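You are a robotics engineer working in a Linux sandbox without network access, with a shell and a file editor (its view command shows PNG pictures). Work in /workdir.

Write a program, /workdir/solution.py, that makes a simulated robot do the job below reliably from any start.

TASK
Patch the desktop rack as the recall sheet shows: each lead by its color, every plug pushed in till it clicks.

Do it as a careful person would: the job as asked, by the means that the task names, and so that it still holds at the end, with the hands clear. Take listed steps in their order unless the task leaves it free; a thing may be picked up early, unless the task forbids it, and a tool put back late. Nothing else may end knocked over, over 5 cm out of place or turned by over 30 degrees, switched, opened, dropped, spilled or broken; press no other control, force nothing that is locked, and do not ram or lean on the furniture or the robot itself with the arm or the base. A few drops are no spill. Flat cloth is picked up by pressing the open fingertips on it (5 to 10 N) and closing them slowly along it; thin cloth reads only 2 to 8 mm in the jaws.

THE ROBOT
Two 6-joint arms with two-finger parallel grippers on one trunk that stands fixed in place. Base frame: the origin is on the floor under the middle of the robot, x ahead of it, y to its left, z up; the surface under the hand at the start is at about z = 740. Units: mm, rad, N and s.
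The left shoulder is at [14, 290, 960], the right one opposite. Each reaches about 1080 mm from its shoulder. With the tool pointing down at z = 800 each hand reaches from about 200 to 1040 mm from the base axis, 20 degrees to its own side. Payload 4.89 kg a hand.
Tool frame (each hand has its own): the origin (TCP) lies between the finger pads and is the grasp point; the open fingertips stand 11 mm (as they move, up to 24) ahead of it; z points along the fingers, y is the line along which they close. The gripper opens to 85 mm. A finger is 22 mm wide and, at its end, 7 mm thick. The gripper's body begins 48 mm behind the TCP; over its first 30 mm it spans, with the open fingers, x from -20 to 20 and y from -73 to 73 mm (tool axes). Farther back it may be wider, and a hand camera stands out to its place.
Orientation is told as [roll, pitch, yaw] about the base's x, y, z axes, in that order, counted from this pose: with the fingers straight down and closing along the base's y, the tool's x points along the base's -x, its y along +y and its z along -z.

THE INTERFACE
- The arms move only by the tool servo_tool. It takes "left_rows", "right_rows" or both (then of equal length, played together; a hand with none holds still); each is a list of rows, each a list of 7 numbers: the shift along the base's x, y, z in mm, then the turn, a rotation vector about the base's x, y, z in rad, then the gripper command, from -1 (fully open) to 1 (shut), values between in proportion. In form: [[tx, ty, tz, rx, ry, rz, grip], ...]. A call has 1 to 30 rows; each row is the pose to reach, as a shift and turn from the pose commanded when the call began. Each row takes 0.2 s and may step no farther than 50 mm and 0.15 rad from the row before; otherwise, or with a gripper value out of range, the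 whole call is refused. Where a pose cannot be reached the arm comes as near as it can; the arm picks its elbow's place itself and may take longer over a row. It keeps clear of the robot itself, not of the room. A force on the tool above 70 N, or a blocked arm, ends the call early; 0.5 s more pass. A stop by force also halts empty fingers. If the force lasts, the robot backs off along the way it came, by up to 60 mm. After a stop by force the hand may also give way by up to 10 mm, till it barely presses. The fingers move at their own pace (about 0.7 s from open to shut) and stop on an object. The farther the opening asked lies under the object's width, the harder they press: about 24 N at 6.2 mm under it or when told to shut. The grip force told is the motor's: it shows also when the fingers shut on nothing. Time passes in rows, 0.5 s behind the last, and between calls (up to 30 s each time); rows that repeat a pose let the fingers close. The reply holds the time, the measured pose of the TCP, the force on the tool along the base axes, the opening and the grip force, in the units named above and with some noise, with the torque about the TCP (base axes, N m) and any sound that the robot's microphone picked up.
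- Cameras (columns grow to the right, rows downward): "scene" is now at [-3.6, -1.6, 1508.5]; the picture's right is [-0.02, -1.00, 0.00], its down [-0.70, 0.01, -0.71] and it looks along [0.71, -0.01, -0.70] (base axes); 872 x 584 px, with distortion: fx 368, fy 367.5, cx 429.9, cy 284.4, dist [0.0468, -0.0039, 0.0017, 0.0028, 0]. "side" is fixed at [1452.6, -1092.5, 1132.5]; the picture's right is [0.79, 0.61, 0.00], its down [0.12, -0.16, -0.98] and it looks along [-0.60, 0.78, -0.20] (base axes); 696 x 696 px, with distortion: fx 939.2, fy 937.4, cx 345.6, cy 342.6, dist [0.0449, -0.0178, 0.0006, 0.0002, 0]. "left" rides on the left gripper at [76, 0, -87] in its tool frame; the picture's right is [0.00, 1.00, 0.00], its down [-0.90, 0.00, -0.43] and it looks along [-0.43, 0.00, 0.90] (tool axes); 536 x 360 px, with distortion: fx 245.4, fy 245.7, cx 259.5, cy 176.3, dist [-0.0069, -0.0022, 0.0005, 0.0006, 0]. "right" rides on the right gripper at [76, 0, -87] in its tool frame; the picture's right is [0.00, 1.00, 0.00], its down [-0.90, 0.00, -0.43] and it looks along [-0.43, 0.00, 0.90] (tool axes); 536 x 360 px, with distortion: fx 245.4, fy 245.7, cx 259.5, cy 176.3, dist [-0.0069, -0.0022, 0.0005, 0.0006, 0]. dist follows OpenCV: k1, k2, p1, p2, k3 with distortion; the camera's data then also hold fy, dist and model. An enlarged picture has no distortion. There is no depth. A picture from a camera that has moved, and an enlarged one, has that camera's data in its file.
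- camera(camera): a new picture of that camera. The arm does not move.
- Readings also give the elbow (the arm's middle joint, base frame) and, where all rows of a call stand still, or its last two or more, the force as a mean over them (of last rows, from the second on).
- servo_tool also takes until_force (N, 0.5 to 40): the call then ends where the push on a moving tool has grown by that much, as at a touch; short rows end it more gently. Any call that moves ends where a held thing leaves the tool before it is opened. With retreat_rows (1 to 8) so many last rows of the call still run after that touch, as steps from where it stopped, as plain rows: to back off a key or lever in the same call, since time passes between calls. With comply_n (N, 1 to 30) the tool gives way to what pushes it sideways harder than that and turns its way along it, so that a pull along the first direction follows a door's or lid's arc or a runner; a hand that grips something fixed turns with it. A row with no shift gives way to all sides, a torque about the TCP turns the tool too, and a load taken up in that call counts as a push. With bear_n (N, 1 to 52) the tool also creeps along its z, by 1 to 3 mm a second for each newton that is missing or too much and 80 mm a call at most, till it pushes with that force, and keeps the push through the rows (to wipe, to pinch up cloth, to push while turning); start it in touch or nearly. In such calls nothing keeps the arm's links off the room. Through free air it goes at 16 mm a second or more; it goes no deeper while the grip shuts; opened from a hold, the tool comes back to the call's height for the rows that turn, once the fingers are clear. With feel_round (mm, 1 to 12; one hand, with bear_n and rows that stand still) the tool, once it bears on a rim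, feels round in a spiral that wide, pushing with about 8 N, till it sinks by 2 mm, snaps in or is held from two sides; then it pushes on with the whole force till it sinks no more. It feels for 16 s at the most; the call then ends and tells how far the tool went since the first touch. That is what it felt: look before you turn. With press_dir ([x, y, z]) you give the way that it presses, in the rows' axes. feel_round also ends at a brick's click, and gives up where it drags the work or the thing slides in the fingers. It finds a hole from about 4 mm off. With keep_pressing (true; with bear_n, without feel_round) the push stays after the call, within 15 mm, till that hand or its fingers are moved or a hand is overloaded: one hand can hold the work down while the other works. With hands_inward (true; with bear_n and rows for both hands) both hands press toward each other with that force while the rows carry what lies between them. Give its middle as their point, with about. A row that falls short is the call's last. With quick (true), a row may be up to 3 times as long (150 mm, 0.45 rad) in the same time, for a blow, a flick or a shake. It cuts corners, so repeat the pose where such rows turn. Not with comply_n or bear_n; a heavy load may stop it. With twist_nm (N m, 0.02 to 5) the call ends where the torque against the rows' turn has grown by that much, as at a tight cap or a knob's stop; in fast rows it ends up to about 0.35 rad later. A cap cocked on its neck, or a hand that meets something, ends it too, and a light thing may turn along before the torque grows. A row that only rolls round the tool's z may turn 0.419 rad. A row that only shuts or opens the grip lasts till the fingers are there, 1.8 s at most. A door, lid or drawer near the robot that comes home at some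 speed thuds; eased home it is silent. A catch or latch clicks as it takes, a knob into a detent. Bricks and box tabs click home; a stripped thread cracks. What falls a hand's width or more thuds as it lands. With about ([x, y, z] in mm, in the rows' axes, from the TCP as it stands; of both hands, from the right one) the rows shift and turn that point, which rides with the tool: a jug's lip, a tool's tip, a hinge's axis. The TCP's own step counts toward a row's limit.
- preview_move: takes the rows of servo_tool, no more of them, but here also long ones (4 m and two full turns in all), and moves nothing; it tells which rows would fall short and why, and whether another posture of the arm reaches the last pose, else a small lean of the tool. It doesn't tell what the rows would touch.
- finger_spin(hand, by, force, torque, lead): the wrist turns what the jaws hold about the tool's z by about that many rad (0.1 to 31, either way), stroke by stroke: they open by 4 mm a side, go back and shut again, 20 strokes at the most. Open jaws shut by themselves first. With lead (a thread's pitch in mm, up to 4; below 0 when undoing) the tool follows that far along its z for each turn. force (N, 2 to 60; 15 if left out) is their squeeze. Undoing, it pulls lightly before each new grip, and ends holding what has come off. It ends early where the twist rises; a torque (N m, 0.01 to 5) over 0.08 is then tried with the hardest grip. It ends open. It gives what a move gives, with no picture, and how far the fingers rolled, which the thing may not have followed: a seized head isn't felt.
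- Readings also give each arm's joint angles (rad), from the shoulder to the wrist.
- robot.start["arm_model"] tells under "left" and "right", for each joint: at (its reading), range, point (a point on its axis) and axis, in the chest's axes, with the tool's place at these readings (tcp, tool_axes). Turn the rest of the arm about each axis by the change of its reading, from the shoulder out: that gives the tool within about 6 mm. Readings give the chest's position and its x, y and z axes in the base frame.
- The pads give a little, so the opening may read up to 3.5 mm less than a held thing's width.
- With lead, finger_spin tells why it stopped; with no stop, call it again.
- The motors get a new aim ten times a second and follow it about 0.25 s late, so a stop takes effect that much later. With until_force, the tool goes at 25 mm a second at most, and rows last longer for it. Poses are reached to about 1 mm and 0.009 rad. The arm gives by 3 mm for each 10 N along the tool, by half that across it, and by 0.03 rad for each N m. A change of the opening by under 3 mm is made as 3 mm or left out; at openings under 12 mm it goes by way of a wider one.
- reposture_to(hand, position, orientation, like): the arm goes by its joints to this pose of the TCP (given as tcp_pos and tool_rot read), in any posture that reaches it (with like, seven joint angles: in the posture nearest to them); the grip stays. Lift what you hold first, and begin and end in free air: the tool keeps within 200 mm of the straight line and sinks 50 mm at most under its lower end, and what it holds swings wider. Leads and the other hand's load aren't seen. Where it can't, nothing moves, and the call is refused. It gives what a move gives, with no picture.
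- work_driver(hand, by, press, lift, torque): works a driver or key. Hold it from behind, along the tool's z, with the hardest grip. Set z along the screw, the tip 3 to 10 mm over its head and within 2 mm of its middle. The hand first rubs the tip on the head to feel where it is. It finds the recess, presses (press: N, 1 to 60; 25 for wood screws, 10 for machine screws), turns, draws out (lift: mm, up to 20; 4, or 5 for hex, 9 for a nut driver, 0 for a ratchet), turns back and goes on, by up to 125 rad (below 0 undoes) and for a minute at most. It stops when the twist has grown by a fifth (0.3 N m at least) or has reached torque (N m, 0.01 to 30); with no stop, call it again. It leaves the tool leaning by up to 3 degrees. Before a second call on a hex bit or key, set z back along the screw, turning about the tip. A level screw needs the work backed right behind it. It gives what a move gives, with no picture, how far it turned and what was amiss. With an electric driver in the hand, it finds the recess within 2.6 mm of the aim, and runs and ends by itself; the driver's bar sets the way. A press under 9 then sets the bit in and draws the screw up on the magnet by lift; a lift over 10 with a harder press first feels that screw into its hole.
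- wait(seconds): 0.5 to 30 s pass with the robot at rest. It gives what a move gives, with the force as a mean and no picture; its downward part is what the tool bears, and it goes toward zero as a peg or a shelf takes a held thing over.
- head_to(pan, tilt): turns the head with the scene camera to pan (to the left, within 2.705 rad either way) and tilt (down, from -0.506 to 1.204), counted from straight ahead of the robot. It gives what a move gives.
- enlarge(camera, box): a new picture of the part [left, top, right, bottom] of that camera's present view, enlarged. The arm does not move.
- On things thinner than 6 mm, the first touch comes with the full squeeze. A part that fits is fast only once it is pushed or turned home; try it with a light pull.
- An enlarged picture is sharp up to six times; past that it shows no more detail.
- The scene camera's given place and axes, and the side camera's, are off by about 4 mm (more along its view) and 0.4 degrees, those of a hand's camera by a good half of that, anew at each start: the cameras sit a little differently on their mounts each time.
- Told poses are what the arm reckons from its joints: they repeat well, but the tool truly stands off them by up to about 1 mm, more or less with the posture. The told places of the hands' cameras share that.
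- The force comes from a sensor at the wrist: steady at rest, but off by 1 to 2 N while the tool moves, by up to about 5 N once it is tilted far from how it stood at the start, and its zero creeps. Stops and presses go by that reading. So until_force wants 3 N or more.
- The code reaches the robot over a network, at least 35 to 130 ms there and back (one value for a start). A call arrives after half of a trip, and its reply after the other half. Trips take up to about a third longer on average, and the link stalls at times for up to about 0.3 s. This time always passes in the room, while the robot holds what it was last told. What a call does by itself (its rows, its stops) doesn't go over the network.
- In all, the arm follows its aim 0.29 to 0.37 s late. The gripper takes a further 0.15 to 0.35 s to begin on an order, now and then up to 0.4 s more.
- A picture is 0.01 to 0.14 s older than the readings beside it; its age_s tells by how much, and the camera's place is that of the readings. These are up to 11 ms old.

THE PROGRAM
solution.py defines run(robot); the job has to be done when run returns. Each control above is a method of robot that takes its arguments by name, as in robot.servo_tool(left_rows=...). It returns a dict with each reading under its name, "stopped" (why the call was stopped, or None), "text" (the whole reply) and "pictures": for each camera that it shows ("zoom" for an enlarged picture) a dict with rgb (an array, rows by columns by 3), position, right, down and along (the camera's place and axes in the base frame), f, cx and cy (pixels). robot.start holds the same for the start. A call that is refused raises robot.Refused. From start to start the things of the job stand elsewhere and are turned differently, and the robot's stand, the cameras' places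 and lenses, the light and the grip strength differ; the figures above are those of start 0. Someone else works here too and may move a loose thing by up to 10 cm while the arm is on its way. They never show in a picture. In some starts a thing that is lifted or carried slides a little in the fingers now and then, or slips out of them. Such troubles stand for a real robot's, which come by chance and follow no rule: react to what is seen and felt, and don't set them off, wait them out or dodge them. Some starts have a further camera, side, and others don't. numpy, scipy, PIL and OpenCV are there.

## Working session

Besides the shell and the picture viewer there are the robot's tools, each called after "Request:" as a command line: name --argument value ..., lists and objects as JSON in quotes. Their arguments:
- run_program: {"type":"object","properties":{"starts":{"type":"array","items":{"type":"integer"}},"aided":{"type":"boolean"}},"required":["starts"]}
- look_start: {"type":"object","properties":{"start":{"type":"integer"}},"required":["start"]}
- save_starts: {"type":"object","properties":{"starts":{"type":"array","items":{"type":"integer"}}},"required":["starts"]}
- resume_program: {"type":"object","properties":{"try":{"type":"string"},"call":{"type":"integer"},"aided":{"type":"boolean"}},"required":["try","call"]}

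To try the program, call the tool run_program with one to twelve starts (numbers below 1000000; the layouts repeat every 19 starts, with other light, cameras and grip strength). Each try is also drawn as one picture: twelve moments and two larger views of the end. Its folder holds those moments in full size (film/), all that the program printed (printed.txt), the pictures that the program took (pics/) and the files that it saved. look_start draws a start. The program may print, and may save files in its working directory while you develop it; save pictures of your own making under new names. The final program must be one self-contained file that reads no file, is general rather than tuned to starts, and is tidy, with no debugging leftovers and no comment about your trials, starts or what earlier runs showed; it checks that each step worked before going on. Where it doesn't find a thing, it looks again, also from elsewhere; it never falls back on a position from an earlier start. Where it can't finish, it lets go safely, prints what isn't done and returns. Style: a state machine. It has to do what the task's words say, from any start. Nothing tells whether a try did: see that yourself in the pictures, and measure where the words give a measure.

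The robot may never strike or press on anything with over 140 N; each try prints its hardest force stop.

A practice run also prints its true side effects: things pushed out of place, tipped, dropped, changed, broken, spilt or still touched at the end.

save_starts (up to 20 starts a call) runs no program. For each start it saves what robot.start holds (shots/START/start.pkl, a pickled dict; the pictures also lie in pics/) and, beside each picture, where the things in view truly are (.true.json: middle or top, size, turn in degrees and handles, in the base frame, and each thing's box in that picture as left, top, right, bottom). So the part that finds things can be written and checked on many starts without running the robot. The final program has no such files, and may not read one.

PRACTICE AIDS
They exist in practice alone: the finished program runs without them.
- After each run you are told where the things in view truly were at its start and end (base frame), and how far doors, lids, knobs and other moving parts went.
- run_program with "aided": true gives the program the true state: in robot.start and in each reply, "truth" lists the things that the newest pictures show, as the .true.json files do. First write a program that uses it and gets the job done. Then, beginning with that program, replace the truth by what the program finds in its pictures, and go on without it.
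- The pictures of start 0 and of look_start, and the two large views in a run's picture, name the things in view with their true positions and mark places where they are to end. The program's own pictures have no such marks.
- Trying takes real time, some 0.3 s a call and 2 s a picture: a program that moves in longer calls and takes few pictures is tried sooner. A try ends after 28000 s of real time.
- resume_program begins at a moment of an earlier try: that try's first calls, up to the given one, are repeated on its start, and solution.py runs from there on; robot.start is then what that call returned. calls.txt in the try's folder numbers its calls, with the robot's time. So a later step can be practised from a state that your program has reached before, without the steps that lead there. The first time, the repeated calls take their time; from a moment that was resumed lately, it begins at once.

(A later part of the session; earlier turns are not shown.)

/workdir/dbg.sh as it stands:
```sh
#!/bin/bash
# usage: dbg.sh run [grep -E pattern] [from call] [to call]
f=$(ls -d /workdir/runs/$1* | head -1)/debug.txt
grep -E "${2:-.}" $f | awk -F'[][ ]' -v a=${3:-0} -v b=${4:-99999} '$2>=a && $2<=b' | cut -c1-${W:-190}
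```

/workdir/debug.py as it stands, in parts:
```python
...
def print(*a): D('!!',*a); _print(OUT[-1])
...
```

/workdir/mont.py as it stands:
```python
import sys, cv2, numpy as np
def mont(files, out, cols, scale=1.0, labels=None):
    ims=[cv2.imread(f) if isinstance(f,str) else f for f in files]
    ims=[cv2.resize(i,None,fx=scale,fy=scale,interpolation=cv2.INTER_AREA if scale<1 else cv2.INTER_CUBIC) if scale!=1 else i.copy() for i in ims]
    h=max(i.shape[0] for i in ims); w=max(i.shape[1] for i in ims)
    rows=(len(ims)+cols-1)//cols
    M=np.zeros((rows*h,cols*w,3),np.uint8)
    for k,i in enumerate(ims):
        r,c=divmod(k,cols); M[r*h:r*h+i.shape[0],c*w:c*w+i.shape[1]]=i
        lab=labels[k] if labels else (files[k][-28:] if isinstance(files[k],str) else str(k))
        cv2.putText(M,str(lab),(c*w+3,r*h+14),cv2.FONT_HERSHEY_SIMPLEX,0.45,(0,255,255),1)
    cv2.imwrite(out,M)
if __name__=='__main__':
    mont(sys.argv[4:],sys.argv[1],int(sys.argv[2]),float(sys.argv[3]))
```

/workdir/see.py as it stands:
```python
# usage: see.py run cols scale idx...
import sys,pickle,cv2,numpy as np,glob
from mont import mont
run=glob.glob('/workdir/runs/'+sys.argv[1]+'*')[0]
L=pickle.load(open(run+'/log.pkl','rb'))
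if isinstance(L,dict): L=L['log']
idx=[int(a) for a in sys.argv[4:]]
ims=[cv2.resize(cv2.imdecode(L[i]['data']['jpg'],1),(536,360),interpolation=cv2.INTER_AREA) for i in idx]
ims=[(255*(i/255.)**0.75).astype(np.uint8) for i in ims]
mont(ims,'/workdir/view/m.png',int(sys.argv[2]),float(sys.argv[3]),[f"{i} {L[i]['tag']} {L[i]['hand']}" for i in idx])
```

```bash
cd /workdir && for s in 43 45 56; do echo "--- $s"; ./dbg.sh 019_start$s ' held |INJECT|closed|== (HAND|LAY)' | awk '{print}' | cut -c1-170; done; python3 see.py 019_start43 3 1.0 15 16 17 18 19 20
```

```text
--- 43
[25 t59 p8] closed 12.8 28.5
[30 t71 p10] held <d 21.9 y -0.09 depth 4.6 tilt -0.3 yaw 0.3> was <d 22.2 y 0.00 depth 5.7 tilt 0.2 yaw -0.0> 0.85
[49 t111 p11] !! INJECT moved 1
[68 t159 p15] closed 6.5 27.8
[69 t161 p15] == HAND_OVER red 3
[80 t187 p16] closed 12.8 28.7
[86 t196 p18] held <d 22.5 y 0.36 depth 6.0 tilt -0.6 yaw 0.0> was <d 22.6 y 0.00 depth 7.2 tilt 0.3 yaw 0.0> 0.81
[114 t262 p21] closed 12.8 28.3
[118 t267 p23] held <d 21.0 y 0.26 depth 5.5 tilt 0.5 yaw -0.3> was <d 22.2 y 0.00 depth 5.5 tilt -0.1 yaw -0.0> 0.78
[146 t326 p25] closed 12.8 28.8
[148 t333 p25] !! INJECT carry 2
[170 t379 p28] closed 12.5 28.9
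[175 t393 p30] held <d 19.7 y 0.41 depth 2.2 tilt -0.1 yaw -0.5> was <d 21.8 y 0.00 depth 5.5 tilt -0.1 yaw -0.0> 0.8
[184 t413 p30]   reply: the left tool went since the first touch: [-8.6, 0.3, 0.8] stopped in row 4 (left hand): it sank and bears again, or is held from two sides; the c
[200 t436 p32] held <d 22.7 y 0.02 depth 6.2 tilt -2.0 yaw -0.1> was <d 19.7 y 0.41 depth 2.2 tilt -0.1 yaw -0.5> 0.78
[209 t459 p32]   reply: the left tool went since the first touch: [-6.8, 0.2, 0.4] stopped in row 4 (left hand): it sank and bears again, or is held from two sides; the c
[228 t497 p34] closed 12.5 28.6
[233 t513 p36] held <d 21.0 y -0.02 depth 5.4 tilt -0.4 yaw -0.2> was <d 22.1 y 0.00 depth 7.7 tilt -0.1 yaw 0.0> 0.83
[267 t578 p38] closed 12.8 29.2
[272 t594 p40] held <d 21.4 y -0.04 depth 5.9 tilt -0.3 yaw 0.2> was <d 21.7 y 0.00 depth 6.2 tilt 0.3 yaw 0.0> 0.87
[301 t655 p42] closed 12.8 28.6
[307 t672 p44] held <d 21.8 y -0.15 depth 5.8 tilt -0.3 yaw 0.2> was <d 22.3 y 0.00 depth 6.4 tilt 0.3 yaw -0.0> 0.87
[309 t679 p44] !! INJECT ready 5
[344 t763 p52] closed 12.5 28.9
[480 t1110 p94] closed 12.8 28.4
[485 t1126 p96] held <d 22.6 y 0.43 depth 5.7 tilt 0.2 yaw -0.1> was <d 22.4 y 0.00 depth 6.3 tilt 0.2 yaw 0.0> 0.85
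[514 t1187 p98] closed 12.5 28.7
[520 t1205 p100] held <d 21.3 y 0.55 depth 5.6 tilt 0.2 yaw -0.2> was <d 22.5 y 0.00 depth 6.4 tilt 0.0 yaw -0.0> 0.8
[554 t1274 p102] closed 12.8 29.3
[560 t1294 p104] held <d 22.1 y -0.14 depth 5.6 tilt -0.6 yaw 0.1> was <d 22.1 y -0.00 depth 5.7 tilt -0.1 yaw 0.0> 0.81
[560 t1294 p104] !! INJECT lay 7
[560 t1294 p104] == LAY_DOWN green 2
[579 t1336 p106] closed 0.0 18.8
[596 t1378 p109] closed 12.8 29.2
[600 t1383 p111] held <d 33.1 y 1.27 depth 8.0 tilt -11.6 yaw -2.1> was <d 22.3 y 0.00 depth 8.5 tilt 0.2 yaw -0.0> 0.59
[641 t1481 p120] closed 12.5 28.7
[665 t1552 p124] closed 12.8 28.7
[669 t1558 p126] held <d 29.2 y -0.40 depth 5.4 tilt -4.8 yaw 1.2> was <d 22.6 y -0.00 depth 7.4 tilt -0.2 yaw -0.0> 0.77
[711 t1643 p133] closed 0.0 23.7
[730 t1687 p136] closed 12.5 28.8
[760 t1776 p142] closed 6.5 26.9
[761 t1778 p142] == HAND_OVER green 7
[770 t1809 p143] closed 12.5 28.5
[776 t1819 p145] held <d 22.2 y 0.53 depth 5.1 tilt -1.3 yaw -0.1> was <d 21.8 y 0.00 depth 6.9 tilt -0.1 yaw -0.0> 0.83
--- 45
[29 t56 p8] closed 12.9 31.6
[34 t68 p10] held <d 22.1 y 0.06 depth 4.8 tilt -0.5 yaw -0.0> was <d 22.0 y -0.00 depth 5.7 tilt -0.4 yaw -0.0> 0.84
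[64 t133 p12] closed 6.4 30.2
[65 t134 p12] == HAND_OVER red 3
[79 t164 p13] closed 12.9 31.9
[85 t172 p15] held <d 26.2 y -0.24 depth 5.6 tilt 4.5 yaw -0.4> was <d 25.8 y 0.00 depth 6.5 tilt 4.9 yaw 0.0> 0.9
[114 t231 p17] closed 12.3 31.5
[114 t231 p17] !! INJECT lift 2
[133 t270 p20] closed 12.9 31.5
[138 t285 p22] held <d 21.8 y -0.23 depth 5.3 tilt -0.6 yaw 0.0> was <d 22.4 y 0.00 depth 7.7 tilt 0.0 yaw -0.0> 0.86
[167 t344 p24] closed 12.3 32.0
[172 t360 p26] held <d 25.3 y -0.13 depth 4.0 tilt 4.4 yaw -0.0> was <d 25.5 y 0.00 depth 5.1 tilt 4.9 yaw 0.0> 0.93
[203 t420 p28] closed 12.9 32.2
[208 t436 p30] held <d 22.1 y 0.66 depth 5.8 tilt -0.2 yaw -0.1> was <d 22.4 y -0.00 depth 6.7 tilt 0.0 yaw -0.0> 0.83
[229 t478 p31] !! INJECT moved 5
[245 t513 p35] closed 12.3 31.5
[251 t531 p37] held <d 22.3 y 0.26 depth 5.9 tilt -0.5 yaw 0.1> was <d 22.5 y -0.00 depth 6.7 tilt 0.0 yaw -0.0> 0.86
[282 t593 p39] closed 12.9 31.5
[284 t600 p39] !! INJECT carry 6
[305 t657 p42] closed 12.9 32.1
[309 t666 p44] held <d 21.8 y -0.47 depth 1.9 tilt -3.3 yaw -0.0> was <d 21.6 y -0.00 depth 2.8 tilt -0.0 yaw 0.0> 0.83
[344 t732 p46] closed 12.3 31.7
[349 t749 p48] held <d 20.4 y -0.07 depth 5.7 tilt -0.9 yaw -0.2> was <d 21.4 y -0.00 depth 6.0 tilt -0.2 yaw 0.0> 0.83
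[351 t757 p48] !! INJECT ready 7
[438 t992 p75] closed 12.9 31.1
[442 t999 p77] held <d 17.5 y -0.37 depth 1.1 tilt 12.0 yaw 1.0> was <d 25.3 y 0.00 depth 5.9 tilt 4.9 yaw -0.0> 0.61
[450 t1024 p77]   reply: the left tool went since the first touch: [-22.6, -0.5, 3.2] stopped in row 4 (left hand): it sank and bears again, or is held from two sides; th
[490 t1144 p88] closed 12.3 31.6
[542 t1266 p102] closed 12.9 31.8
[548 t1286 p104] held <d 21.9 y 0.21 depth 6.0 tilt -0.1 yaw -0.1> was <d 22.1 y 0.00 depth 6.4 tilt 0.0 yaw -0.0> 0.78
[575 t1347 p106] closed 12.3 32.0
[580 t1368 p108] held <d 24.8 y 0.30 depth 5.9 tilt 2.3 yaw -0.0> was <d 25.6 y 0.00 depth 6.5 tilt 4.8 yaw 0.0> 0.86
[580 t1368 p108] !! INJECT lay 8
[580 t1368 p108] == LAY_DOWN green 7
[602 t1422 p110] closed 12.9 32.5
[606 t1428 p112] held <d 25.1 y -0.97 depth -5.4 tilt 9.5 yaw 1.3> was <d 27.8 y 0.00 depth -0.8 tilt 8.9 yaw -0.0> 0.73
[606 t1428 p112] == LAY_DOWN green 7
--- 56
[28 t60 p8] closed 12.8 32.0
[33 t70 p10] held <d 24.3 y 0.25 depth 4.4 tilt 4.7 yaw 0.1> was <d 22.5 y 0.00 depth 1.9 tilt 4.9 yaw 0.0> 0.84
[33 t70 p10] !! INJECT lay 0
[33 t70 p10] == LAY_DOWN red 0
[51 t108 p12] closed 12.4 32.2
[56 t117 p14] held <d 37.1 y 0.54 depth 7.5 tilt 21.1 yaw -0.0> was <d 26.0 y -0.00 depth 0.7 tilt 8.9 yaw -0.0> 0.64
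[88 t184 p16] closed 6.0 30.3
[89 t186 p16] == HAND_OVER red 3
[101 t215 p17] closed 12.4 31.5
[107 t224 p19] held <d 30.8 y 0.67 depth 6.0 tilt 4.4 yaw -0.3> was <d 31.2 y 0.00 depth 6.3 tilt 4.9 yaw -0.0> 0.9
[134 t280 p21] closed 12.4 32.1
[139 t293 p23] held <d 25.0 y 0.12 depth 4.8 tilt 4.7 yaw 0.1> was <d 25.8 y 0.00 depth 7.5 tilt 5.0 yaw 0.0> 0.81
[168 t354 p25] closed 12.8 31.9
[173 t369 p27] held <d 25.7 y -0.23 depth 4.9 tilt 5.2 yaw -0.0> was <d 26.4 y -0.00 depth 7.5 tilt 5.0 yaw 0.0> 0.89
[175 t378 p27] !! INJECT ready 3
[196 t433 p30] closed 12.0 32.0
[197 t435 p30] == LAY_DOWN white 5
[346 t804 p87] closed 12.8 31.8
[351 t818 p89] held <d 31.3 y -0.15 depth 3.4 tilt 14.1 yaw 0.2> was <d 32.5 y 0.00 depth 4.7 tilt 13.3 yaw 0.0> 0.82
[380 t881 p91] closed 6.0 30.5
[381 t883 p91] == HAND_OVER yellow 4
[381 t883 p91] !! INJECT carry 4
[402 t926 p94] closed 6.0 30.5
[403 t928 p94] == HAND_OVER yellow 4
[413 t956 p95] closed 12.4 31.6
[419 t965 p97] held <d 28.3 y 0.25 depth 5.4 tilt 4.4 yaw 0.1> was <d 28.8 y 0.00 depth 6.5 tilt 4.9 yaw 0.0> 0.91
[447 t1023 p99] closed 12.8 32.3
[452 t1039 p101] held <d 24.9 y 0.18 depth 5.3 tilt 4.6 yaw -0.1> was <d 25.6 y 0.00 depth 5.8 tilt 4.8 yaw -0.0> 0.86
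[483 t1100 p103] closed 12.4 32.2
[483 t1100 p103] !! INJECT lift 6
[508 t1145 p106] closed 12.4 31.9
[513 t1161 p108] held <d 26.9 y 0.10 depth 5.3 tilt 4.6 yaw -0.1> was <d 25.8 y -0.00 depth 4.1 tilt 4.8 yaw 0.0> 0.89
[533 t1206 p109] !! INJECT moved 7
[552 t1247 p113] closed 12.8 32.0
[557 t1266 p115] held <d 31.9 y 0.39 depth 3.1 tilt 15.4 yaw 0.0> was <d 32.3 y 0.00 depth 3.7 tilt 15.9 yaw -0.0> 0.9
[586 t1329 p117] closed 6.5 30.5
[587 t1331 p117] == HAND_OVER green 7
[596 t1358 p118] closed 12.4 31.9
[602 t1370 p120] held <d 25.4 y -0.14 depth 5.6 tilt 5.1 yaw 0.0> was <d 25.9 y -0.00 depth 6.8 tilt 5.1 yaw 0.0> 0.87
```

View /workdir/view/m.png

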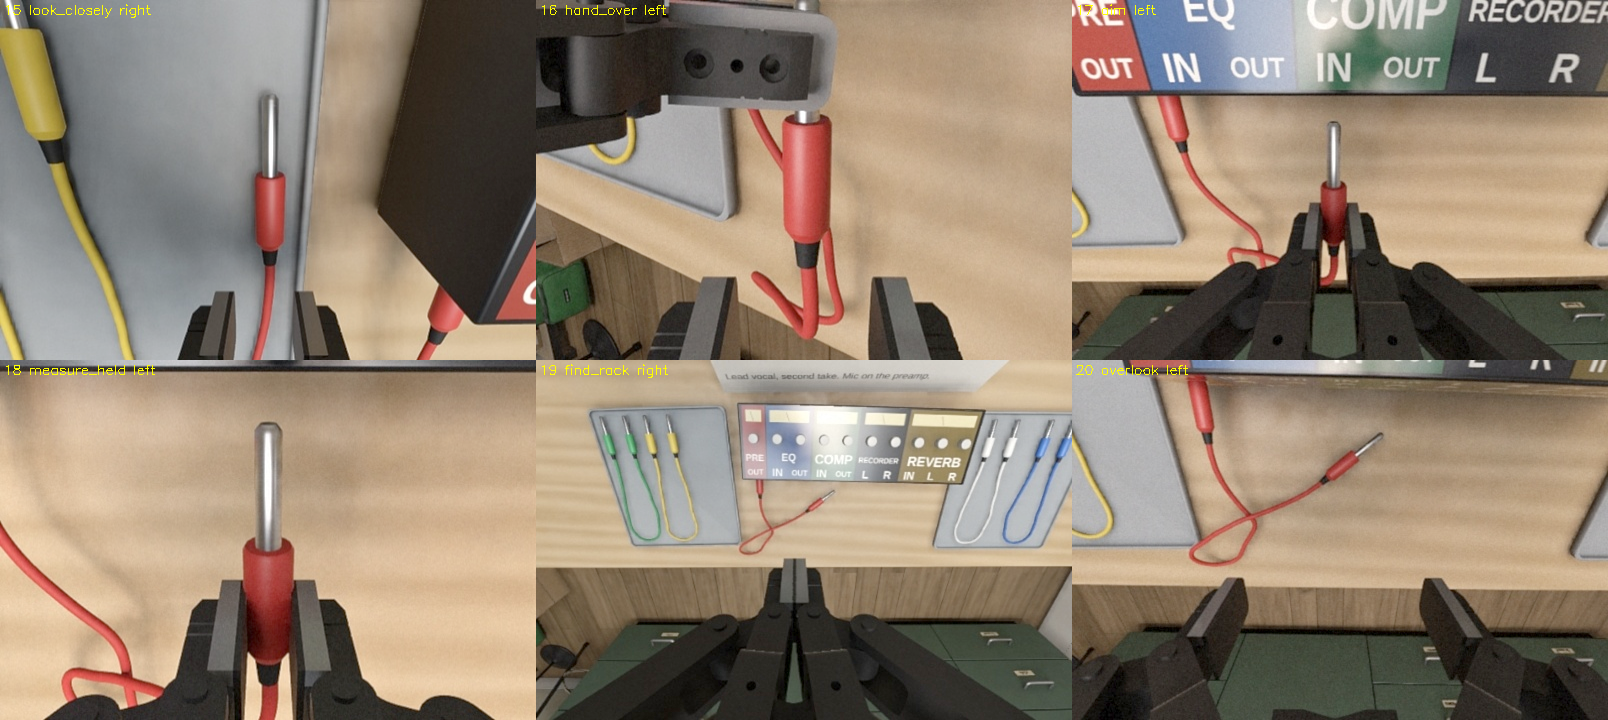

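```bash
cd /workdir && python3 - <<'EOF'
import re,glob,numpy as np,collections
rows=[]
for f in glob.glob('runs/01[89]*/debug.txt'):
    for m in re.finditer(r'press \[(.*?)\] at \[(.*?)\] \[(.*?)\] (\S+)',open(f).read()):
        p,a,F=(np.array(g.split(),float) for g in m.groups()[:3]); rows.append((round(p[0]),round(p[2],0),a[2],*F))
rows=np.array(rows); np.set_printoptions(suppress=True,precision=1)
for key in sorted(set(map(tuple,rows[:,:2]))):
    r=rows[(rows[:,:2]==key).all(1)]; print(key,len(r),'z',r[:,2].min(),r[:,2].max(),'F',r[:,3:].min(0),r[:,3:].max(0))
EOF
for r in runs/019*; do s=$(basename $r); echo "$s: $(./dbg.sh $s 'INJECT|drop at|put down' | sed 's/\[[0-9]* t[0-9]* p\([0-9]*\)\]/p\1/; s/!! INJECT//; s/drop at//' | tr '\n' ' ')"; done
```

```text
(np.float64(24.0), np.float64(103.0)) 2 z 3.2 3.5 F [-6.8  0.2 27.2] [-4.1  0.4 31.2]
(np.float64(24.0), np.float64(104.0)) 29 z 1.1 6.1 F [-8.9 -3.5 28.3] [-4.4  4.1 31.9]
(np.float64(24.0), np.float64(105.0)) 6 z 2.4 4.0 F [-7.1 -3.4 28.8] [-4.2  4.1 30.6]
(np.float64(29.0), np.float64(105.0)) 207 z -1.4 3.6 F [-10.7  -4.4  27.4] [-2.9  4.9 32.4]
019_start38: p8  carry 0 p8  <[ 803. -271.  813.] yaw -2.4 pitch -0.3> p17  ready 1 p17  <[808.5 -99.7 783. ] yaw -2.3 pitch 0.0> p26  lay 2 p26 put down <[826.6  92.3 750.9] yaw 0.0 pitch 0.0> p40  carry 5 p40  <[ 779.8 -323.2  795. ] yaw 25.1 pitch -0.4> p47  lift 6 p47  <[693.7 305.2 779. ] yaw 0.0 pitch -0.1> p57  moved 8 
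019_start42: p8  lift 0 p8  <[ 848.3 -129.4  777.1] yaw 0.4 pitch -0.0> p19  moved 2 p29  lay 3 p29 put down <[941.1 201.1 750.9] yaw 0.0 pitch 0.0> p33 put down <[935.7 116.2 751.3] yaw 4.6 pitch 0.0> p35 put down <[971.2 239.6 750.4] yaw 90.0 pitch 0.0> p62  carry 6 p62  <[928.3 207.2 839.2] yaw -7.8 pitch 0.5> p138  ready 7 p138  <[931.7 188.5 781.5] yaw -0.1 pitch -0.0> p148 put down <[940.9 201.1 751.7] yaw 0.0 pitch 0.0> p150 put down <[971.1 361.1 751.7] yaw 0.0 pitch 0.0> 
019_start43: p11  moved 1 p18 put down <[799.3  -9.1 749.5] yaw 0.0 pitch 0.0> p25  carry 2 p25  <[798.6 291.4 839.4] yaw -0.5 pitch -0.0> p44  ready 5 p44  <[792.1  34.1 784.2] yaw -1.3 pitch 0.2> p52 put down <[802.5  31.7 752.6] yaw 0.0 pitch 0.0> p104  lay 7 p104 put down <[799.5 -49.1 752.1] yaw 0.0 pitch 0.0> p120 put down <[799.6 -48.7 751.3] yaw 0.0 pitch 0.0> p136 put down <[800.8  -9.1 751.9] yaw 0.0 pitch 0.0> 
019_start44: p8  carry 0 p8  <[ 882.  -275.5  812.8] yaw 0.4 pitch 0.0> p14  moved 1 p22  lift 2 p22  <[791.4 204.9 780.5] yaw -0.1 pitch 0.0> p29  carry 3 p29  <[861.4 204.3 792.8] yaw -21.9 pitch 0.7> p38  lay 4 p38 put down <[ 890.6 -190.7  751.2] yaw 0.0 pitch 0.0> p42 put down <[ 890.5 -191.   751.1] yaw 0.0 pitch 0.0> p53  ready 5 p53  <[880.4 -67.7 782.6] yaw 0.2 pitch 0.1> p60 put down <[ 890.3 -110.3  752.4] yaw -45.0 pitch 0.0> p66 put down <[920.2 -70.6 752.7] yaw -90.0 pitch 0.0> 
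019_start45: p17  lift 2 p17  <[742.1 204.  780.4] yaw 0.1 pitch -0.0> p31  moved 5 p39  carry 6 p39  <[853.7 158.9 832.1] yaw -0.1 pitch -0.1> p48  ready 7 p48  <[852.3   6.1 783.4] yaw -0.3 pitch -0.1> p88 put down <[861.8 -26.9 751.1] yaw 0.0 pitch 0.0> p108  lay 8 p108 put down <[861.8 -26.6 752.1] yaw 0.0 pitch 0.0> p112 put down <[862.  53. 751.] yaw 0.0 pitch 0.0> 
019_start46: p8  lift 0 p8  <[ 846.4 -239.5  778.4] yaw -1.4 pitch 0.0> p14  moved 1 p22  carry 2 p22  <[904.6 253.3 801.9] yaw -0.6 pitch 0.1> p35  lay 4 p35 put down <[ 940.7 -140.6  751.3] yaw 0.0 pitch 0.0> p46  ready 5 p46  <[930.5 -17.4 783.7] yaw -0.3 pitch -0.3> p119  carry 6 p119  <[924.4 137.9 839.2] yaw -12.2 pitch 1.8> 
019_start47: p10  ready 0 p10  <[ 829.9 -207.3  782.8] yaw 0.1 pitch -0.3> p19  lay 1 p19 put down <[ 840.4 -110.3  751.3] yaw 0.0 pitch 0.0> p24  moved 2 p40  lift 5 p40  <[ 804.2 -340.   777.9] yaw 35.6 pitch 0.0> p51  carry 7 p51  <[822.4 199.1 839.5] yaw -27.0 pitch -0.1> 
019_start48: p11  moved 1 p19  carry 2 p19  <[932.  283.8 816.1] yaw -0.3 pitch -0.1> p28  ready 3 p28  <[930.   67.3 783.9] yaw -0.0 pitch -0.5> p93  lift 4 p93  <[ 901.6 -237.9  777.7] yaw 33.5 pitch -0.1> p101  carry 5 p101  <[931.5 305.3 824.3] yaw -0.2 pitch -0.2> p114  lay 7 p114 put down <[940.4 -89.8 751.5] yaw 0.0 pitch 0.0> p118 put down <[940.4 -89.8 751.5] yaw 0.0 pitch 0.0> 
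019_start49: p14  ready 1 p14  <[888.9   4.1 782.5] yaw -0.3 pitch 0.0> p20  moved 2 p32  lift 4 p32  <[ 790.3 -255.7  778.9] yaw 3.2 pitch 0.0> p39  carry 5 p39  <[ 865.2 -226.   785. ] yaw 32.4 pitch 0.7> p52  lay 7 p52 put down <[899.8 117.3 751. ] yaw 45.0 pitch 0.0> p54 put down <[899.8 117.3 751. ] yaw 45.0 pitch 0.0> 
019_start50: p14  lay 0 p14 put down <[ 940.8 -230.3  751.6] yaw 0.0 pitch 0.0> p21  moved 1 p29  carry 2 p29  <[896.5 201.3 798.5] yaw 0.2 pitch 0.0> p36  carry 3 p36  <[895.9 202.8 786.7] yaw -21.3 pitch 0.4> p46  ready 4 p46  <[ 930.5 -172.7  782.4] yaw -0.0 pitch -0.1> p69  lift 9 p69  <[ 957.  -338.3  780.7] yaw 50.7 pitch -0.0> 
019_start55: p7  moved 0 p19  carry 2 p19  <[895.8 305.2 798.3] yaw -0.4 pitch -0.1> p32  ready 4 p32  <[930.9 -71.5 782. ] yaw 0.1 pitch 0.1> p124  lift 7 p124  <[ 833.4 -327.8  778.3] yaw -4.4 pitch -0.0> p134  lay 8 p134 put down <[940.7 150.  751.3] yaw 0.0 pitch 0.0> 
019_start56: p10  lay 0 p10 put down <[ 880.5 -159.5  751.4] yaw 0.0 pitch 0.0> p27  ready 3 p27  <[929.5 116.1 782.7] yaw -0.0 pitch -0.1> p30 put down <[970.5 199.9 751.3] yaw 90.0 pitch 0.0> p91  carry 4 p91  <[ 915.1 -181.8  792.8] yaw 29.1 pitch 1.3> p103  lift 6 p103  <[920.4 431.5 777.7] yaw -38.5 pitch 0.0> p109  moved 7 
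```

```bash
cd /workdir && cat > see2.py <<'EOF'
# usage: see2.py cols scale start:idx ...   (runs prefix in env RUN)
import sys,pickle,cv2,numpy as np,glob,os
from mont import mont
ims,names,cache=[],[],{}
for a in sys.argv[3:]:
    s,i=a.split(':'); i=int(i)
    if s not in cache: cache[s]=pickle.load(open(f"/workdir/runs/{os.environ['RUN']}_start{s}/log.pkl",'rb'))['log']
    e=cache[s][i]
    im=cv2.resize(cv2.imdecode(e['data']['jpg'],1),(536,360),interpolation=cv2.INTER_AREA)
    ims.append((255*(im/255.)**0.75).astype(np.uint8)); names.append(f"{s}:{i} {e['tag']} {e['hand']}")
mont(ims,'/workdir/view/m.png',int(sys.argv[1]),float(sys.argv[2]),names)
EOF
RUN=019 python3 see2.py 3 1.0 42:64 42:140 43:46 45:50 45:113 46:48 46:121 48:30 55:34 55:135 56:29 48:120
```

```text
(no output)
```

View /workdir/view/m.png

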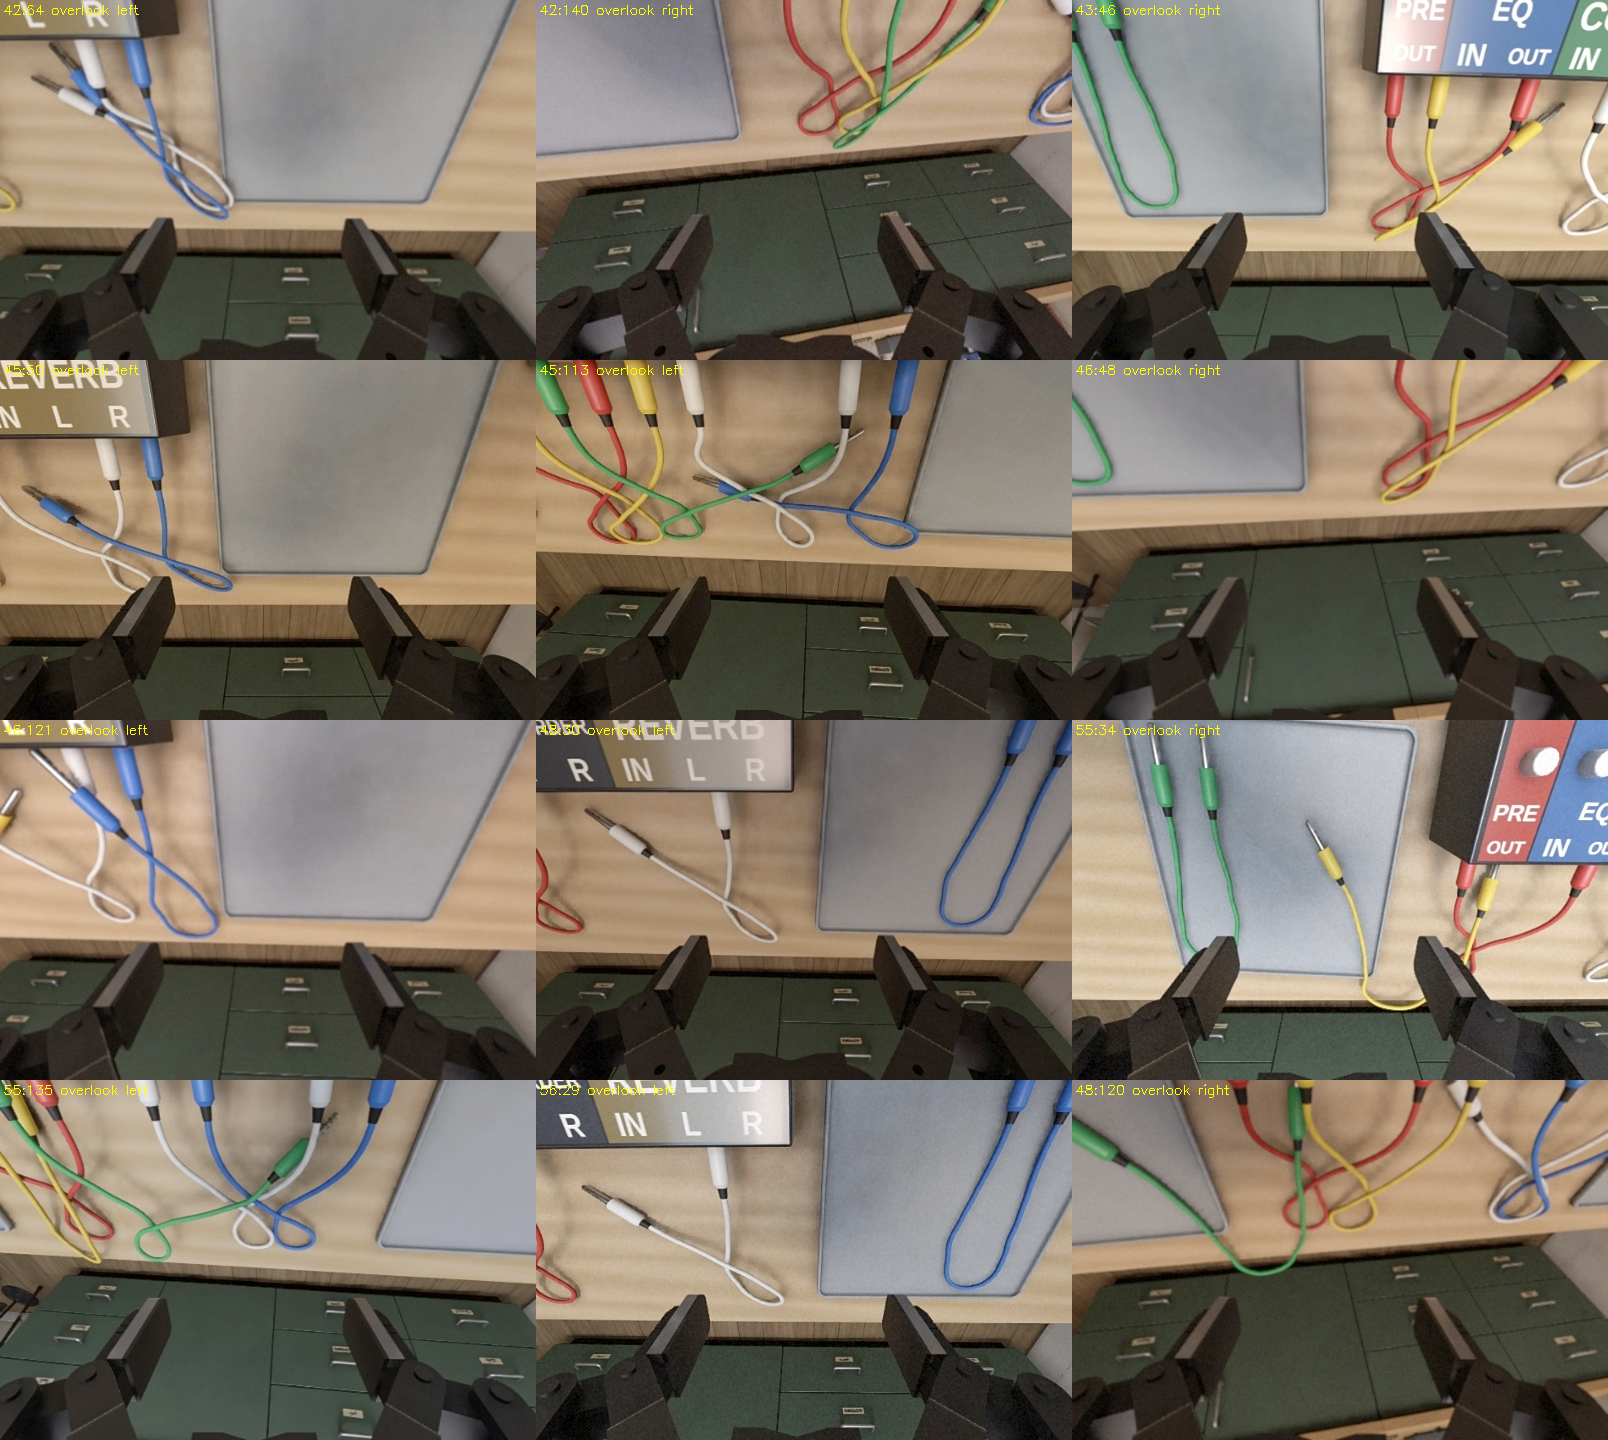

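```bash
cd /workdir && echo 43; ./dbg.sh 019_start43 . 315 360; echo 45; ./dbg.sh 019_start45 . 357 400; echo 48; ./dbg.sh 019_start48 . 174 236 | grep -v track; RUN=019 python3 see2.py 3 1.0 43:47 43:48 45:51 45:63 48:53 55:136
```

```text
43
[316 t693 p44] == FIND_RACK yellow 4
[319 t702 p45] rack <[702.7  53.6 741.4] -1.23> 0.6 0.78
[319 t702 p45] == CHOOSE yellow 4
[319 t702 p45] == FIND_PLUG yellow 4
[321 t707 p46] track <[701.6  53.7 740.6] -1.30> shown 0.27 share 0.76
[321 t707 p46]   spot yellow <[867.  -17.6 749.1] yaw -41.4 pitch 2.5> 0.19 0.55
[323 t709 p47] track <[702.   53.8 740.5] -1.50> shown 0.16 share 1.0
[323 t709 p47]   spot yellow <[916.5 -60.2 751.2] yaw 136.1 pitch 3.2> 0.37 0.51
[323 t709 p47]   spot yellow <[933.  -76.7 749.5] yaw 141.2 pitch 1.3> 0.18 0.73
[323 t709 p47] plan <[933.  -76.7 749.9] yaw 141.2 pitch 0.0> ('right', '<d 22.0 y 0.00 depth 3.4 tilt 0.0 yaw 0.0>', -9, 1.3) 1.26
[323 t709 p47] == PICK yellow 4
[327 t720 p48] tray [0. 0. 0.] 0.0
[327 t720 p48] tray [0. 0. 0.] 0.0
[327 t720 p48] !! PICK: the yellow plug is not where it was seen
[327 t720 p48] == RECOVER yellow 4
[327 t720 p48] == FIND_RACK yellow 4
[331 t730 p49] rack <[702.9  53.8 741.3] -1.16> 0.61 0.78
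[331 t730 p49] == CHOOSE yellow 4
[331 t730 p49] == FIND_PLUG yellow 4
[335 t737 p51]   spot yellow <[801.1  47.6 748.6] yaw -44.4 pitch 1.3> 0.66 0.86
[335 t737 p51]   spot yellow <[874.  -42.5 751.8] yaw -27.7 pitch 2.3> 0.35 0.51
[335 t737 p51] plan <[801.1  47.6 748.9] yaw -44.4 pitch 0.0> ('left', '<d 22.0 y 0.00 depth 5.7 tilt 0.0 yaw 0.0>', 0, 0.0) 0.0
[335 t737 p51] == PICK yellow 4
[339 t751 p52]   spot yellow <[799.9  48.8 746.1] yaw -46.3 pitch 4.7> 0.71 0.92
[339 t751 p52] tray [0. 0. 0.] 0.0
[339 t751 p52] tray [0. 0. 0.] 0.0
[339 t751 p52] plan <[799.8  48.8 747.4] yaw -46.3 pitch 0.0> ('left', '<d 25.0 y 0.00 depth 5.7 tilt 0.0 yaw 0.0>', 0, 0.1) 0.11
[343 t761 p52] down False [-0.1  0.3 -1.8] tips z 740.04 rim 173.59
[344 t763 p52] closed 12.5 28.9
[345 t765 p52] == AIM yellow 4
[345 t765 p52] !! AIM: there is no clear way for the left arm
[345 t765 p52] == RECOVER yellow 4
[345 t765 p52] put down <[802.5  31.7 752.6] yaw 0.0 pitch 0.0>
[349 t776 p52] == FIND_RACK yellow 4
[352 t785 p53] rack <[702.9  53.6 741.3] -1.24> 0.6 0.79
[352 t785 p53] == CHOOSE yellow 4
[352 t785 p53] == FIND_PLUG yellow 4
[355 t794 p54] track <[702.2  53.  740. ] -1.44> shown 0.32 share 0.76
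[355 t794 p54]   spot yellow <[811.3  60.3 751.6] yaw -50.7 pitch -1.3> 0.65 1.0
[355 t794 p54] plan <[811.3  60.3 751.2] yaw -50.7 pitch -0.0> ('left', '<d 22.0 y 0.00 depth 5.7 tilt 0.0 yaw 0.0>', 0, 0.0) 0.0
[355 t794 p54] == PICK yellow 4
[358 t802 p55] tray [0. 0. 0.] 0.0
[358 t802 p55] tray [0. 0. 0.] 0.0
[358 t802 p55] !! PICK: the yellow plug is not where it was seen
[358 t802 p55] == RECOVER yellow 4
[358 t802 p55] == FIND_RACK yellow 4
45
[358 t772 p48] == FIND_RACK blue 6
[361 t780 p49] rack <[760.5 -45.4 741.1] -0.41> 0.61 0.88
[361 t780 p49] == CHOOSE blue 6
[361 t780 p49] == FIND_PLUG blue 6
[364 t789 p50] track <[762.1 -46.8 740. ] -0.19> shown 0.12 share 0.97
[364 t789 p50]   spot blue <[875.3 -23.2 749.6] yaw 48.6 pitch 2.4> 0.73 0.74
[364 t789 p50]   spot blue <[938.1  82.7 747.1] yaw 44.1 pitch -5.0> 0.21 0.51
[364 t789 p50] plan <[875.3 -23.2 750.3] yaw 48.6 pitch 0.0> ('right', '<d 25.7 y 0.00 depth 4.3 tilt 9.0 yaw 0.0>', 0, 1.0) 1.01
[364 t789 p50] == PICK blue 6
[368 t805 p51] tray [0. 0. 0.] 0.0
[368 t805 p51] tray [0. 0. 0.] 0.0
[368 t805 p51] !! PICK: the blue plug is not where it was seen
[368 t805 p51] == RECOVER blue 6
[368 t805 p51] == FIND_RACK blue 6
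[371 t813 p52] rack <[760.4 -46.  741.4] -0.44> 0.58 0.88
[371 t813 p52] == CHOOSE blue 6
[371 t813 p52] == FIND_PLUG blue 6
[373 t818 p53]   spot blue <[879.8 -17.8 748.9] yaw 59.7 pitch 7.0> 0.71 0.86
[373 t818 p53] plan <[879.8 -17.8 748.9] yaw 59.7 pitch 7.0> ('right', '<d 25.4 y 0.00 depth 4.9 tilt 5.0 yaw 0.0>', 0, 0.4) 0.45
[375 t822 p54]   spot blue <[880.7 -15.7 749.1] yaw 59.2 pitch 0.3> 0.65 0.92
[375 t822 p54] plan <[880.7 -15.7 749.2] yaw 59.2 pitch 0.0> ('left', '<d 25.3 y 0.00 depth 3.6 tilt 5.0 yaw 0.0>', -5, 1.3) 1.32
[378 t832 p55]   spot blue <[877.8 -21.8 751.3] yaw 56.8 pitch -0.4> 0.69 0.8
[378 t832 p55] plan <[877.8 -21.8 751.1] yaw 56.8 pitch -0.0> ('right', '<d 25.7 y 0.00 depth 4.3 tilt 9.0 yaw 0.0>', 0, 1.3) 1.26
[389 t862 p59] track <[762.8 -46.1 740.5] -0.55> shown 0.15 share 1.0
[397 t880 p62] == PICK blue 6
[400 t887 p63] tray [0. 0. 0.] 0.0
[400 t887 p63] tray [0. 0. 0.] 0.0
[400 t887 p63] !! PICK: the blue plug is not where it was seen
[400 t887 p63] == RECOVER blue 6
[400 t887 p63] == FIND_RACK blue 6
48
[175 t402 p28] == FIND_RACK white 5
[178 t412 p29] rack <[840.1  49.  740.6] -0.13> 0.59 0.94
[178 t412 p29] == CHOOSE white 5
[178 t412 p29] == FIND_PLUG white 5
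[181 t422 p30]   spot white <[938.9  52.  749.7] yaw 51.6 pitch 7.8> 0.78 0.86
[181 t422 p30]   spot white <[1006.2  138.4  749.2] yaw 30.8 pitch -1.2> 0.17 0.51
[181 t422 p30] plan <[938.9  52.  749.7] yaw 51.6 pitch 7.8> None
[183 t428 p31]   spot white <[1018.9  146.   749.6] yaw 30.7 pitch -3.1> 0.42 0.61
[183 t428 p31]   spot white <[1108.3  236.3  751.7] yaw -19.7 pitch -0.0> 0.31 0.52
[183 t428 p31]   spot white <[1006.2  136.8  750.9] yaw 44.1 pitch 1.7> 0.17 0.54
[185 t431 p32]   spot white <[1024.   148.5  748.8] yaw 36.3 pitch 2.1> 0.52 0.62
[189 t439 p34]   spot white <[808.1 673.1 752.3] yaw -150.6 pitch -0.8> 0.25 0.54
[189 t439 p34]   spot white <[809.5 443.3 751. ] yaw -84.0 pitch 2.8> 0.15 0.53
[191 t444 p35]   spot white <[939.9  48.7 749.2] yaw 49.7 pitch 2.8> 0.86 0.97
[191 t444 p35]   spot white <[1160.4 -188.6  748. ] yaw 81.0 pitch 4.5> 0.41 0.6
[191 t444 p35] plan <[939.9  48.6 750. ] yaw 49.7 pitch 0.0> None
[194 t457 p36]   spot white <[1151.8 -234.1  752.8] yaw -75.3 pitch -0.0> 0.39 0.52
[194 t457 p36]   spot white <[1036.7  -55.   751.9] yaw -48.0 pitch 0.2> 0.28 0.57
[196 t462 p37]   spot white <[1060.5  -90.2  751.1] yaw 100.8 pitch -1.6> 0.3 0.65
[198 t465 p38]   spot white <[1200.   -61.1  749.3] yaw -91.0 pitch 1.8> 0.48 0.56
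[198 t465 p38]   spot white <[1186.5 -107.   753.2] yaw 79.9 pitch -2.7> 0.3 0.56
[200 t468 p39]   spot white <[ 896.1 -390.3  751.4] yaw 163.7 pitch -1.2> 0.2 0.56
[200 t468 p39] !! FIND_PLUG: no loose white plug is to be seen where a hand can take it
[200 t468 p39] == RECOVER white 5
[200 t468 p39] == FIND_RACK white 5
[203 t477 p40] rack <[839.8  48.7 740.5] -0.25> 0.59 0.96
[203 t477 p40] == CHOOSE white 5
[203 t477 p40] == FIND_PLUG white 5
[206 t486 p41]   spot white <[938.9  52.4 749.9] yaw 51.4 pitch 7.9> 0.77 0.87
[206 t486 p41] plan <[938.9  52.4 749.9] yaw 51.4 pitch 7.9> None
[208 t492 p42]   spot white <[1023.3  139.7  753.6] yaw 50.9 pitch -0.3> 0.32 0.59
[210 t495 p43]   spot white <[1023.8  146.6  747.5] yaw 39.7 pitch 5.6> 0.55 0.55
[212 t498 p44]   spot white <[1177.5  263.3  752.1] yaw -96.0 pitch 2.8> 0.22 0.51
[216 t507 p46]   spot white <[940.1  48.9 748.8] yaw 49.5 pitch 2.1> 0.86 1.0
[216 t507 p46] plan <[940.1  48.9 749.4] yaw 49.5 pitch 0.0> None
[219 t520 p47]   spot white <[1177.4   78.2  749.3] yaw -99.1 pitch 0.6> 0.37 0.55
[221 t524 p48]   spot white <[1065.5  -85.7  751.2] yaw 127.1 pitch 2.8> 0.27 0.69
[221 t524 p48] plan <[1065.5  -85.8  752. ] yaw 127.1 pitch 0.0> None
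[223 t529 p49]   spot white <[1207.1  -57.9  750.8] yaw -94.2 pitch -2.0> 0.46 0.55
[223 t529 p49]   spot white <[1195.3  -73.   752.1] yaw -98.3 pitch 4.5> 0.3 0.57
[225 t533 p50] !! FIND_PLUG: no loose white plug is to be seen where a hand can take it
[225 t533 p50] == RECOVER white 5
[225 t533 p50] == FIND_RACK white 5
[228 t541 p51] rack <[840.1  48.8 740.6] -0.16> 0.6 0.94
[228 t541 p51] == CHOOSE white 5
[228 t541 p51] == FIND_PLUG white 5
[231 t549 p52]   spot white <[938.8  52.4 750.1] yaw 51.6 pitch 8.1> 0.78 0.87
[231 t549 p52]   spot white <[1040.   189.9  751.8] yaw -107.5 pitch -1.5> 0.27 0.57
[231 t549 p52]   spot white <[1033.6  183.5  750.1] yaw 20.4 pitch 3.0> 0.2 0.53
[231 t549 p52]   spot white <[963.9  43.3 751. ] yaw 93.5 pitch 0.9> 0.19 0.54
[231 t549 p52] plan <[938.8  52.4 750.1] yaw 51.6 pitch 8.1> ('left', '<d 30.7 y 0.00 depth -2.0 tilt -20.0 yaw 0.0>', -18, 9.5) inf
[231 t549 p52] == PICK white 5
[234 t559 p53]   spot white <[940.6  49.  746.7] yaw 50.2 pitch 5.7> 0.85 1.0
[234 t559 p53] tray [0. 0. 0.] 0.0
[234 t559 p53] tray [0. 0. 0.] 0.0
[234 t559 p53] plan <[940.6  49.  748.3] yaw 50.2 pitch 0.0> None
[234 t559 p53] !! PICK: no hand can take the white plug where it lies
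[234 t559 p53] == RECOVER white 5
[234 t559 p53] == FIND_RACK white 5
```

View /workdir/view/m.png

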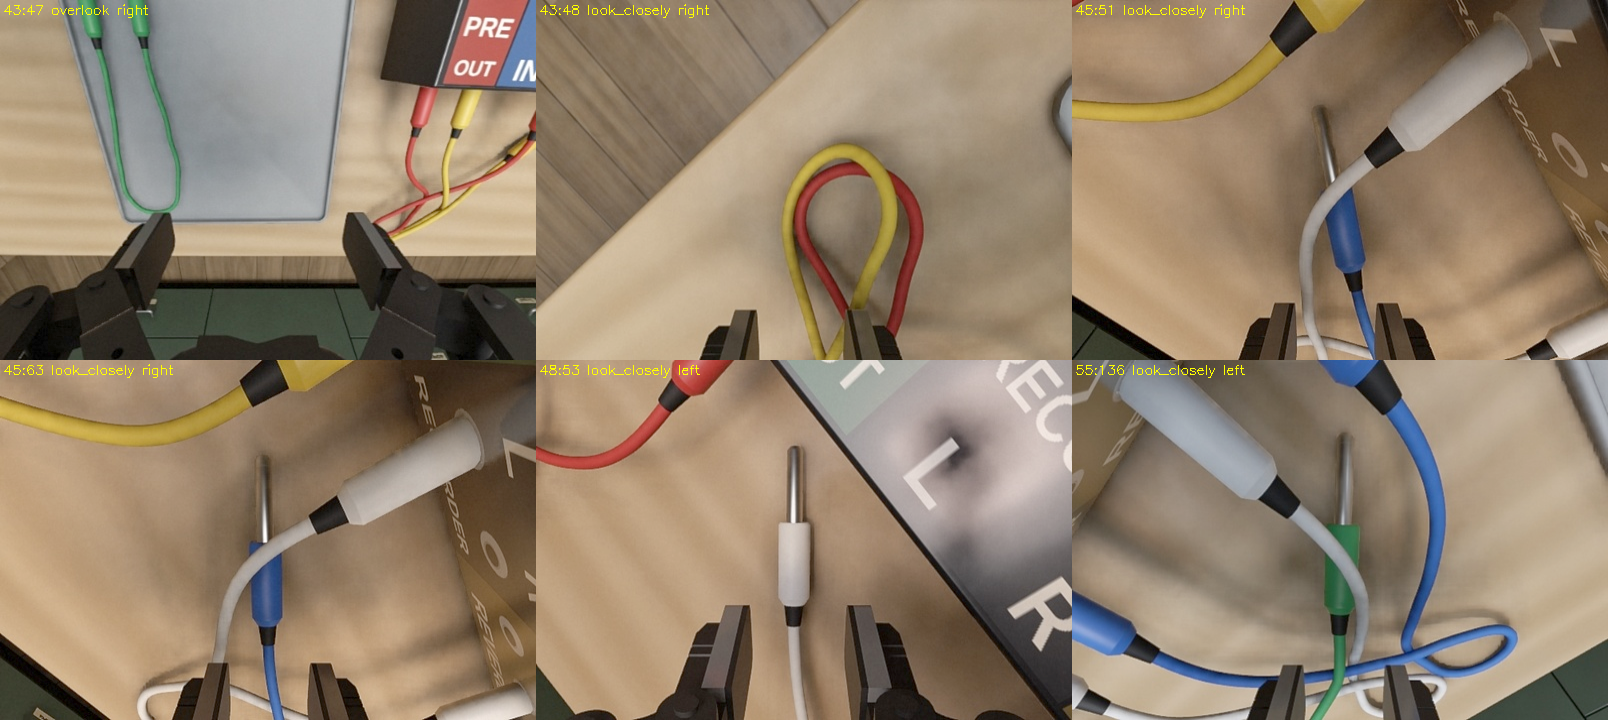

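```bash
cd /workdir && python3 - <<'EOF'
import re,glob,numpy as np,collections
np.set_printoptions(suppress=True,precision=0,linewidth=200)
by=collections.defaultdict(list)
for f in sorted(glob.glob('runs/01[789]*/debug.txt')):
    t=open(f).read(); s=int(re.search(r'start(\d+)',f).group(1))
    r=re.findall(r'(?:rack|track) <\[(.*?)\] (\S+)>',t); a,b=r[0],r[-1]
    sh=re.search(r'sheet <\[(.*?)\] (\S+)>',t)
    by[s%19].append(f"{s}: {np.array(a[0].split(),float)[:2]} {float(a[1]):.1f} -> {np.array(b[0].split(),float)[:2]} sh{np.array(sh.group(1).split(),float)[:2]}")
for k in sorted(by): print(k,' | '.join(by[k]))
EOF
grep -h "reply:" runs/01[789]*/debug.txt | sed 's/^.*reply://; s/[-0-9.]\+/#/g' | cut -c1-150 | sort | uniq -c | sort -rn | head -20
```

```text
0 38: [722. -41.] -2.2 -> [719. -43.] sh[626. -49.]
1 20: [ 791. -102.] -0.0 -> [ 789. -100.] sh[ 723. -107.]
2 21: [694.  53.] 0.7 -> [691.  55.] sh[624.  43.]
3 41: [744. -52.] -0.2 -> [739. -50.] sh[677. -53.]
4 23: [841.  98.] 0.1 -> [840. 100.] sh[774.  99.] | 42: [843. 100.] -0.1 -> [841. 103.] sh[777.  96.]
5 24: [702.  54.] -1.1 -> [699.  54.] sh[624.  46.] | 43: [702.  53.] -1.3 -> [702.  54.] sh[625.  53.]
6 25: [791. -52.] 0.2 -> [790. -49.] sh[725. -52.] | 44: [791. -52.] 0.0 -> [790. -50.] sh[725. -53.]
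7 26: [762. -47.] 0.0 -> [761. -46.] sh[675. -53.] | 45: [759. -45.] -0.3 -> [762. -47.] sh[673. -50.]
8 27: [841.  -2.] -0.1 -> [839.   2.] sh[775.  -3.] | 46: [842.  -1.] -0.2 -> [840.  -0.] sh[776.  -2.]
9 28: [738. -50.] 0.0 -> [740. -50.] sh[672. -51.] | 47: [743. -51.] -0.1 -> [738. -52.] sh[676. -52.]
10 29: [839.  49.] -0.2 -> [840.  51.] sh[773.  48.] | 48: [841.  46.] -0.2 -> [840.  49.] sh[773.  46.]
11 30: [800.  55.] -0.3 -> [798.  56.] sh[724.  47.] | 49: [802.  56.] 0.0 -> [800.  57.] sh[724.  51.]
12 50: [839. -48.] 0.1 -> [840. -50.] sh[772. -51.]
13 32: [743. 100.] 0.0 -> [740. 101.] sh[674.  97.]
14 33: [707. -52.] 0.2 -> [699. -50.] sh[626. -52.]
17 55: [838.  47.] -0.0 -> [840.  50.] sh[776.  46.]
18 37: [839.  97.] -0.3 -> [840. 101.] sh[774. 102.] | 56: [843.  99.] -0.1 -> [841.  99.] sh[772.  98.]
    246  heard: snap
     10  the left tool went since the first touch: [#, #, #] stopped in row # (left hand): it sank and bears again, or is held from two sides; the commanded p
      3  heard: thud
      1  the right tool went since the first touch: [#, #, #]
      1  the left tool went since the first touch: [#, #, #]
```

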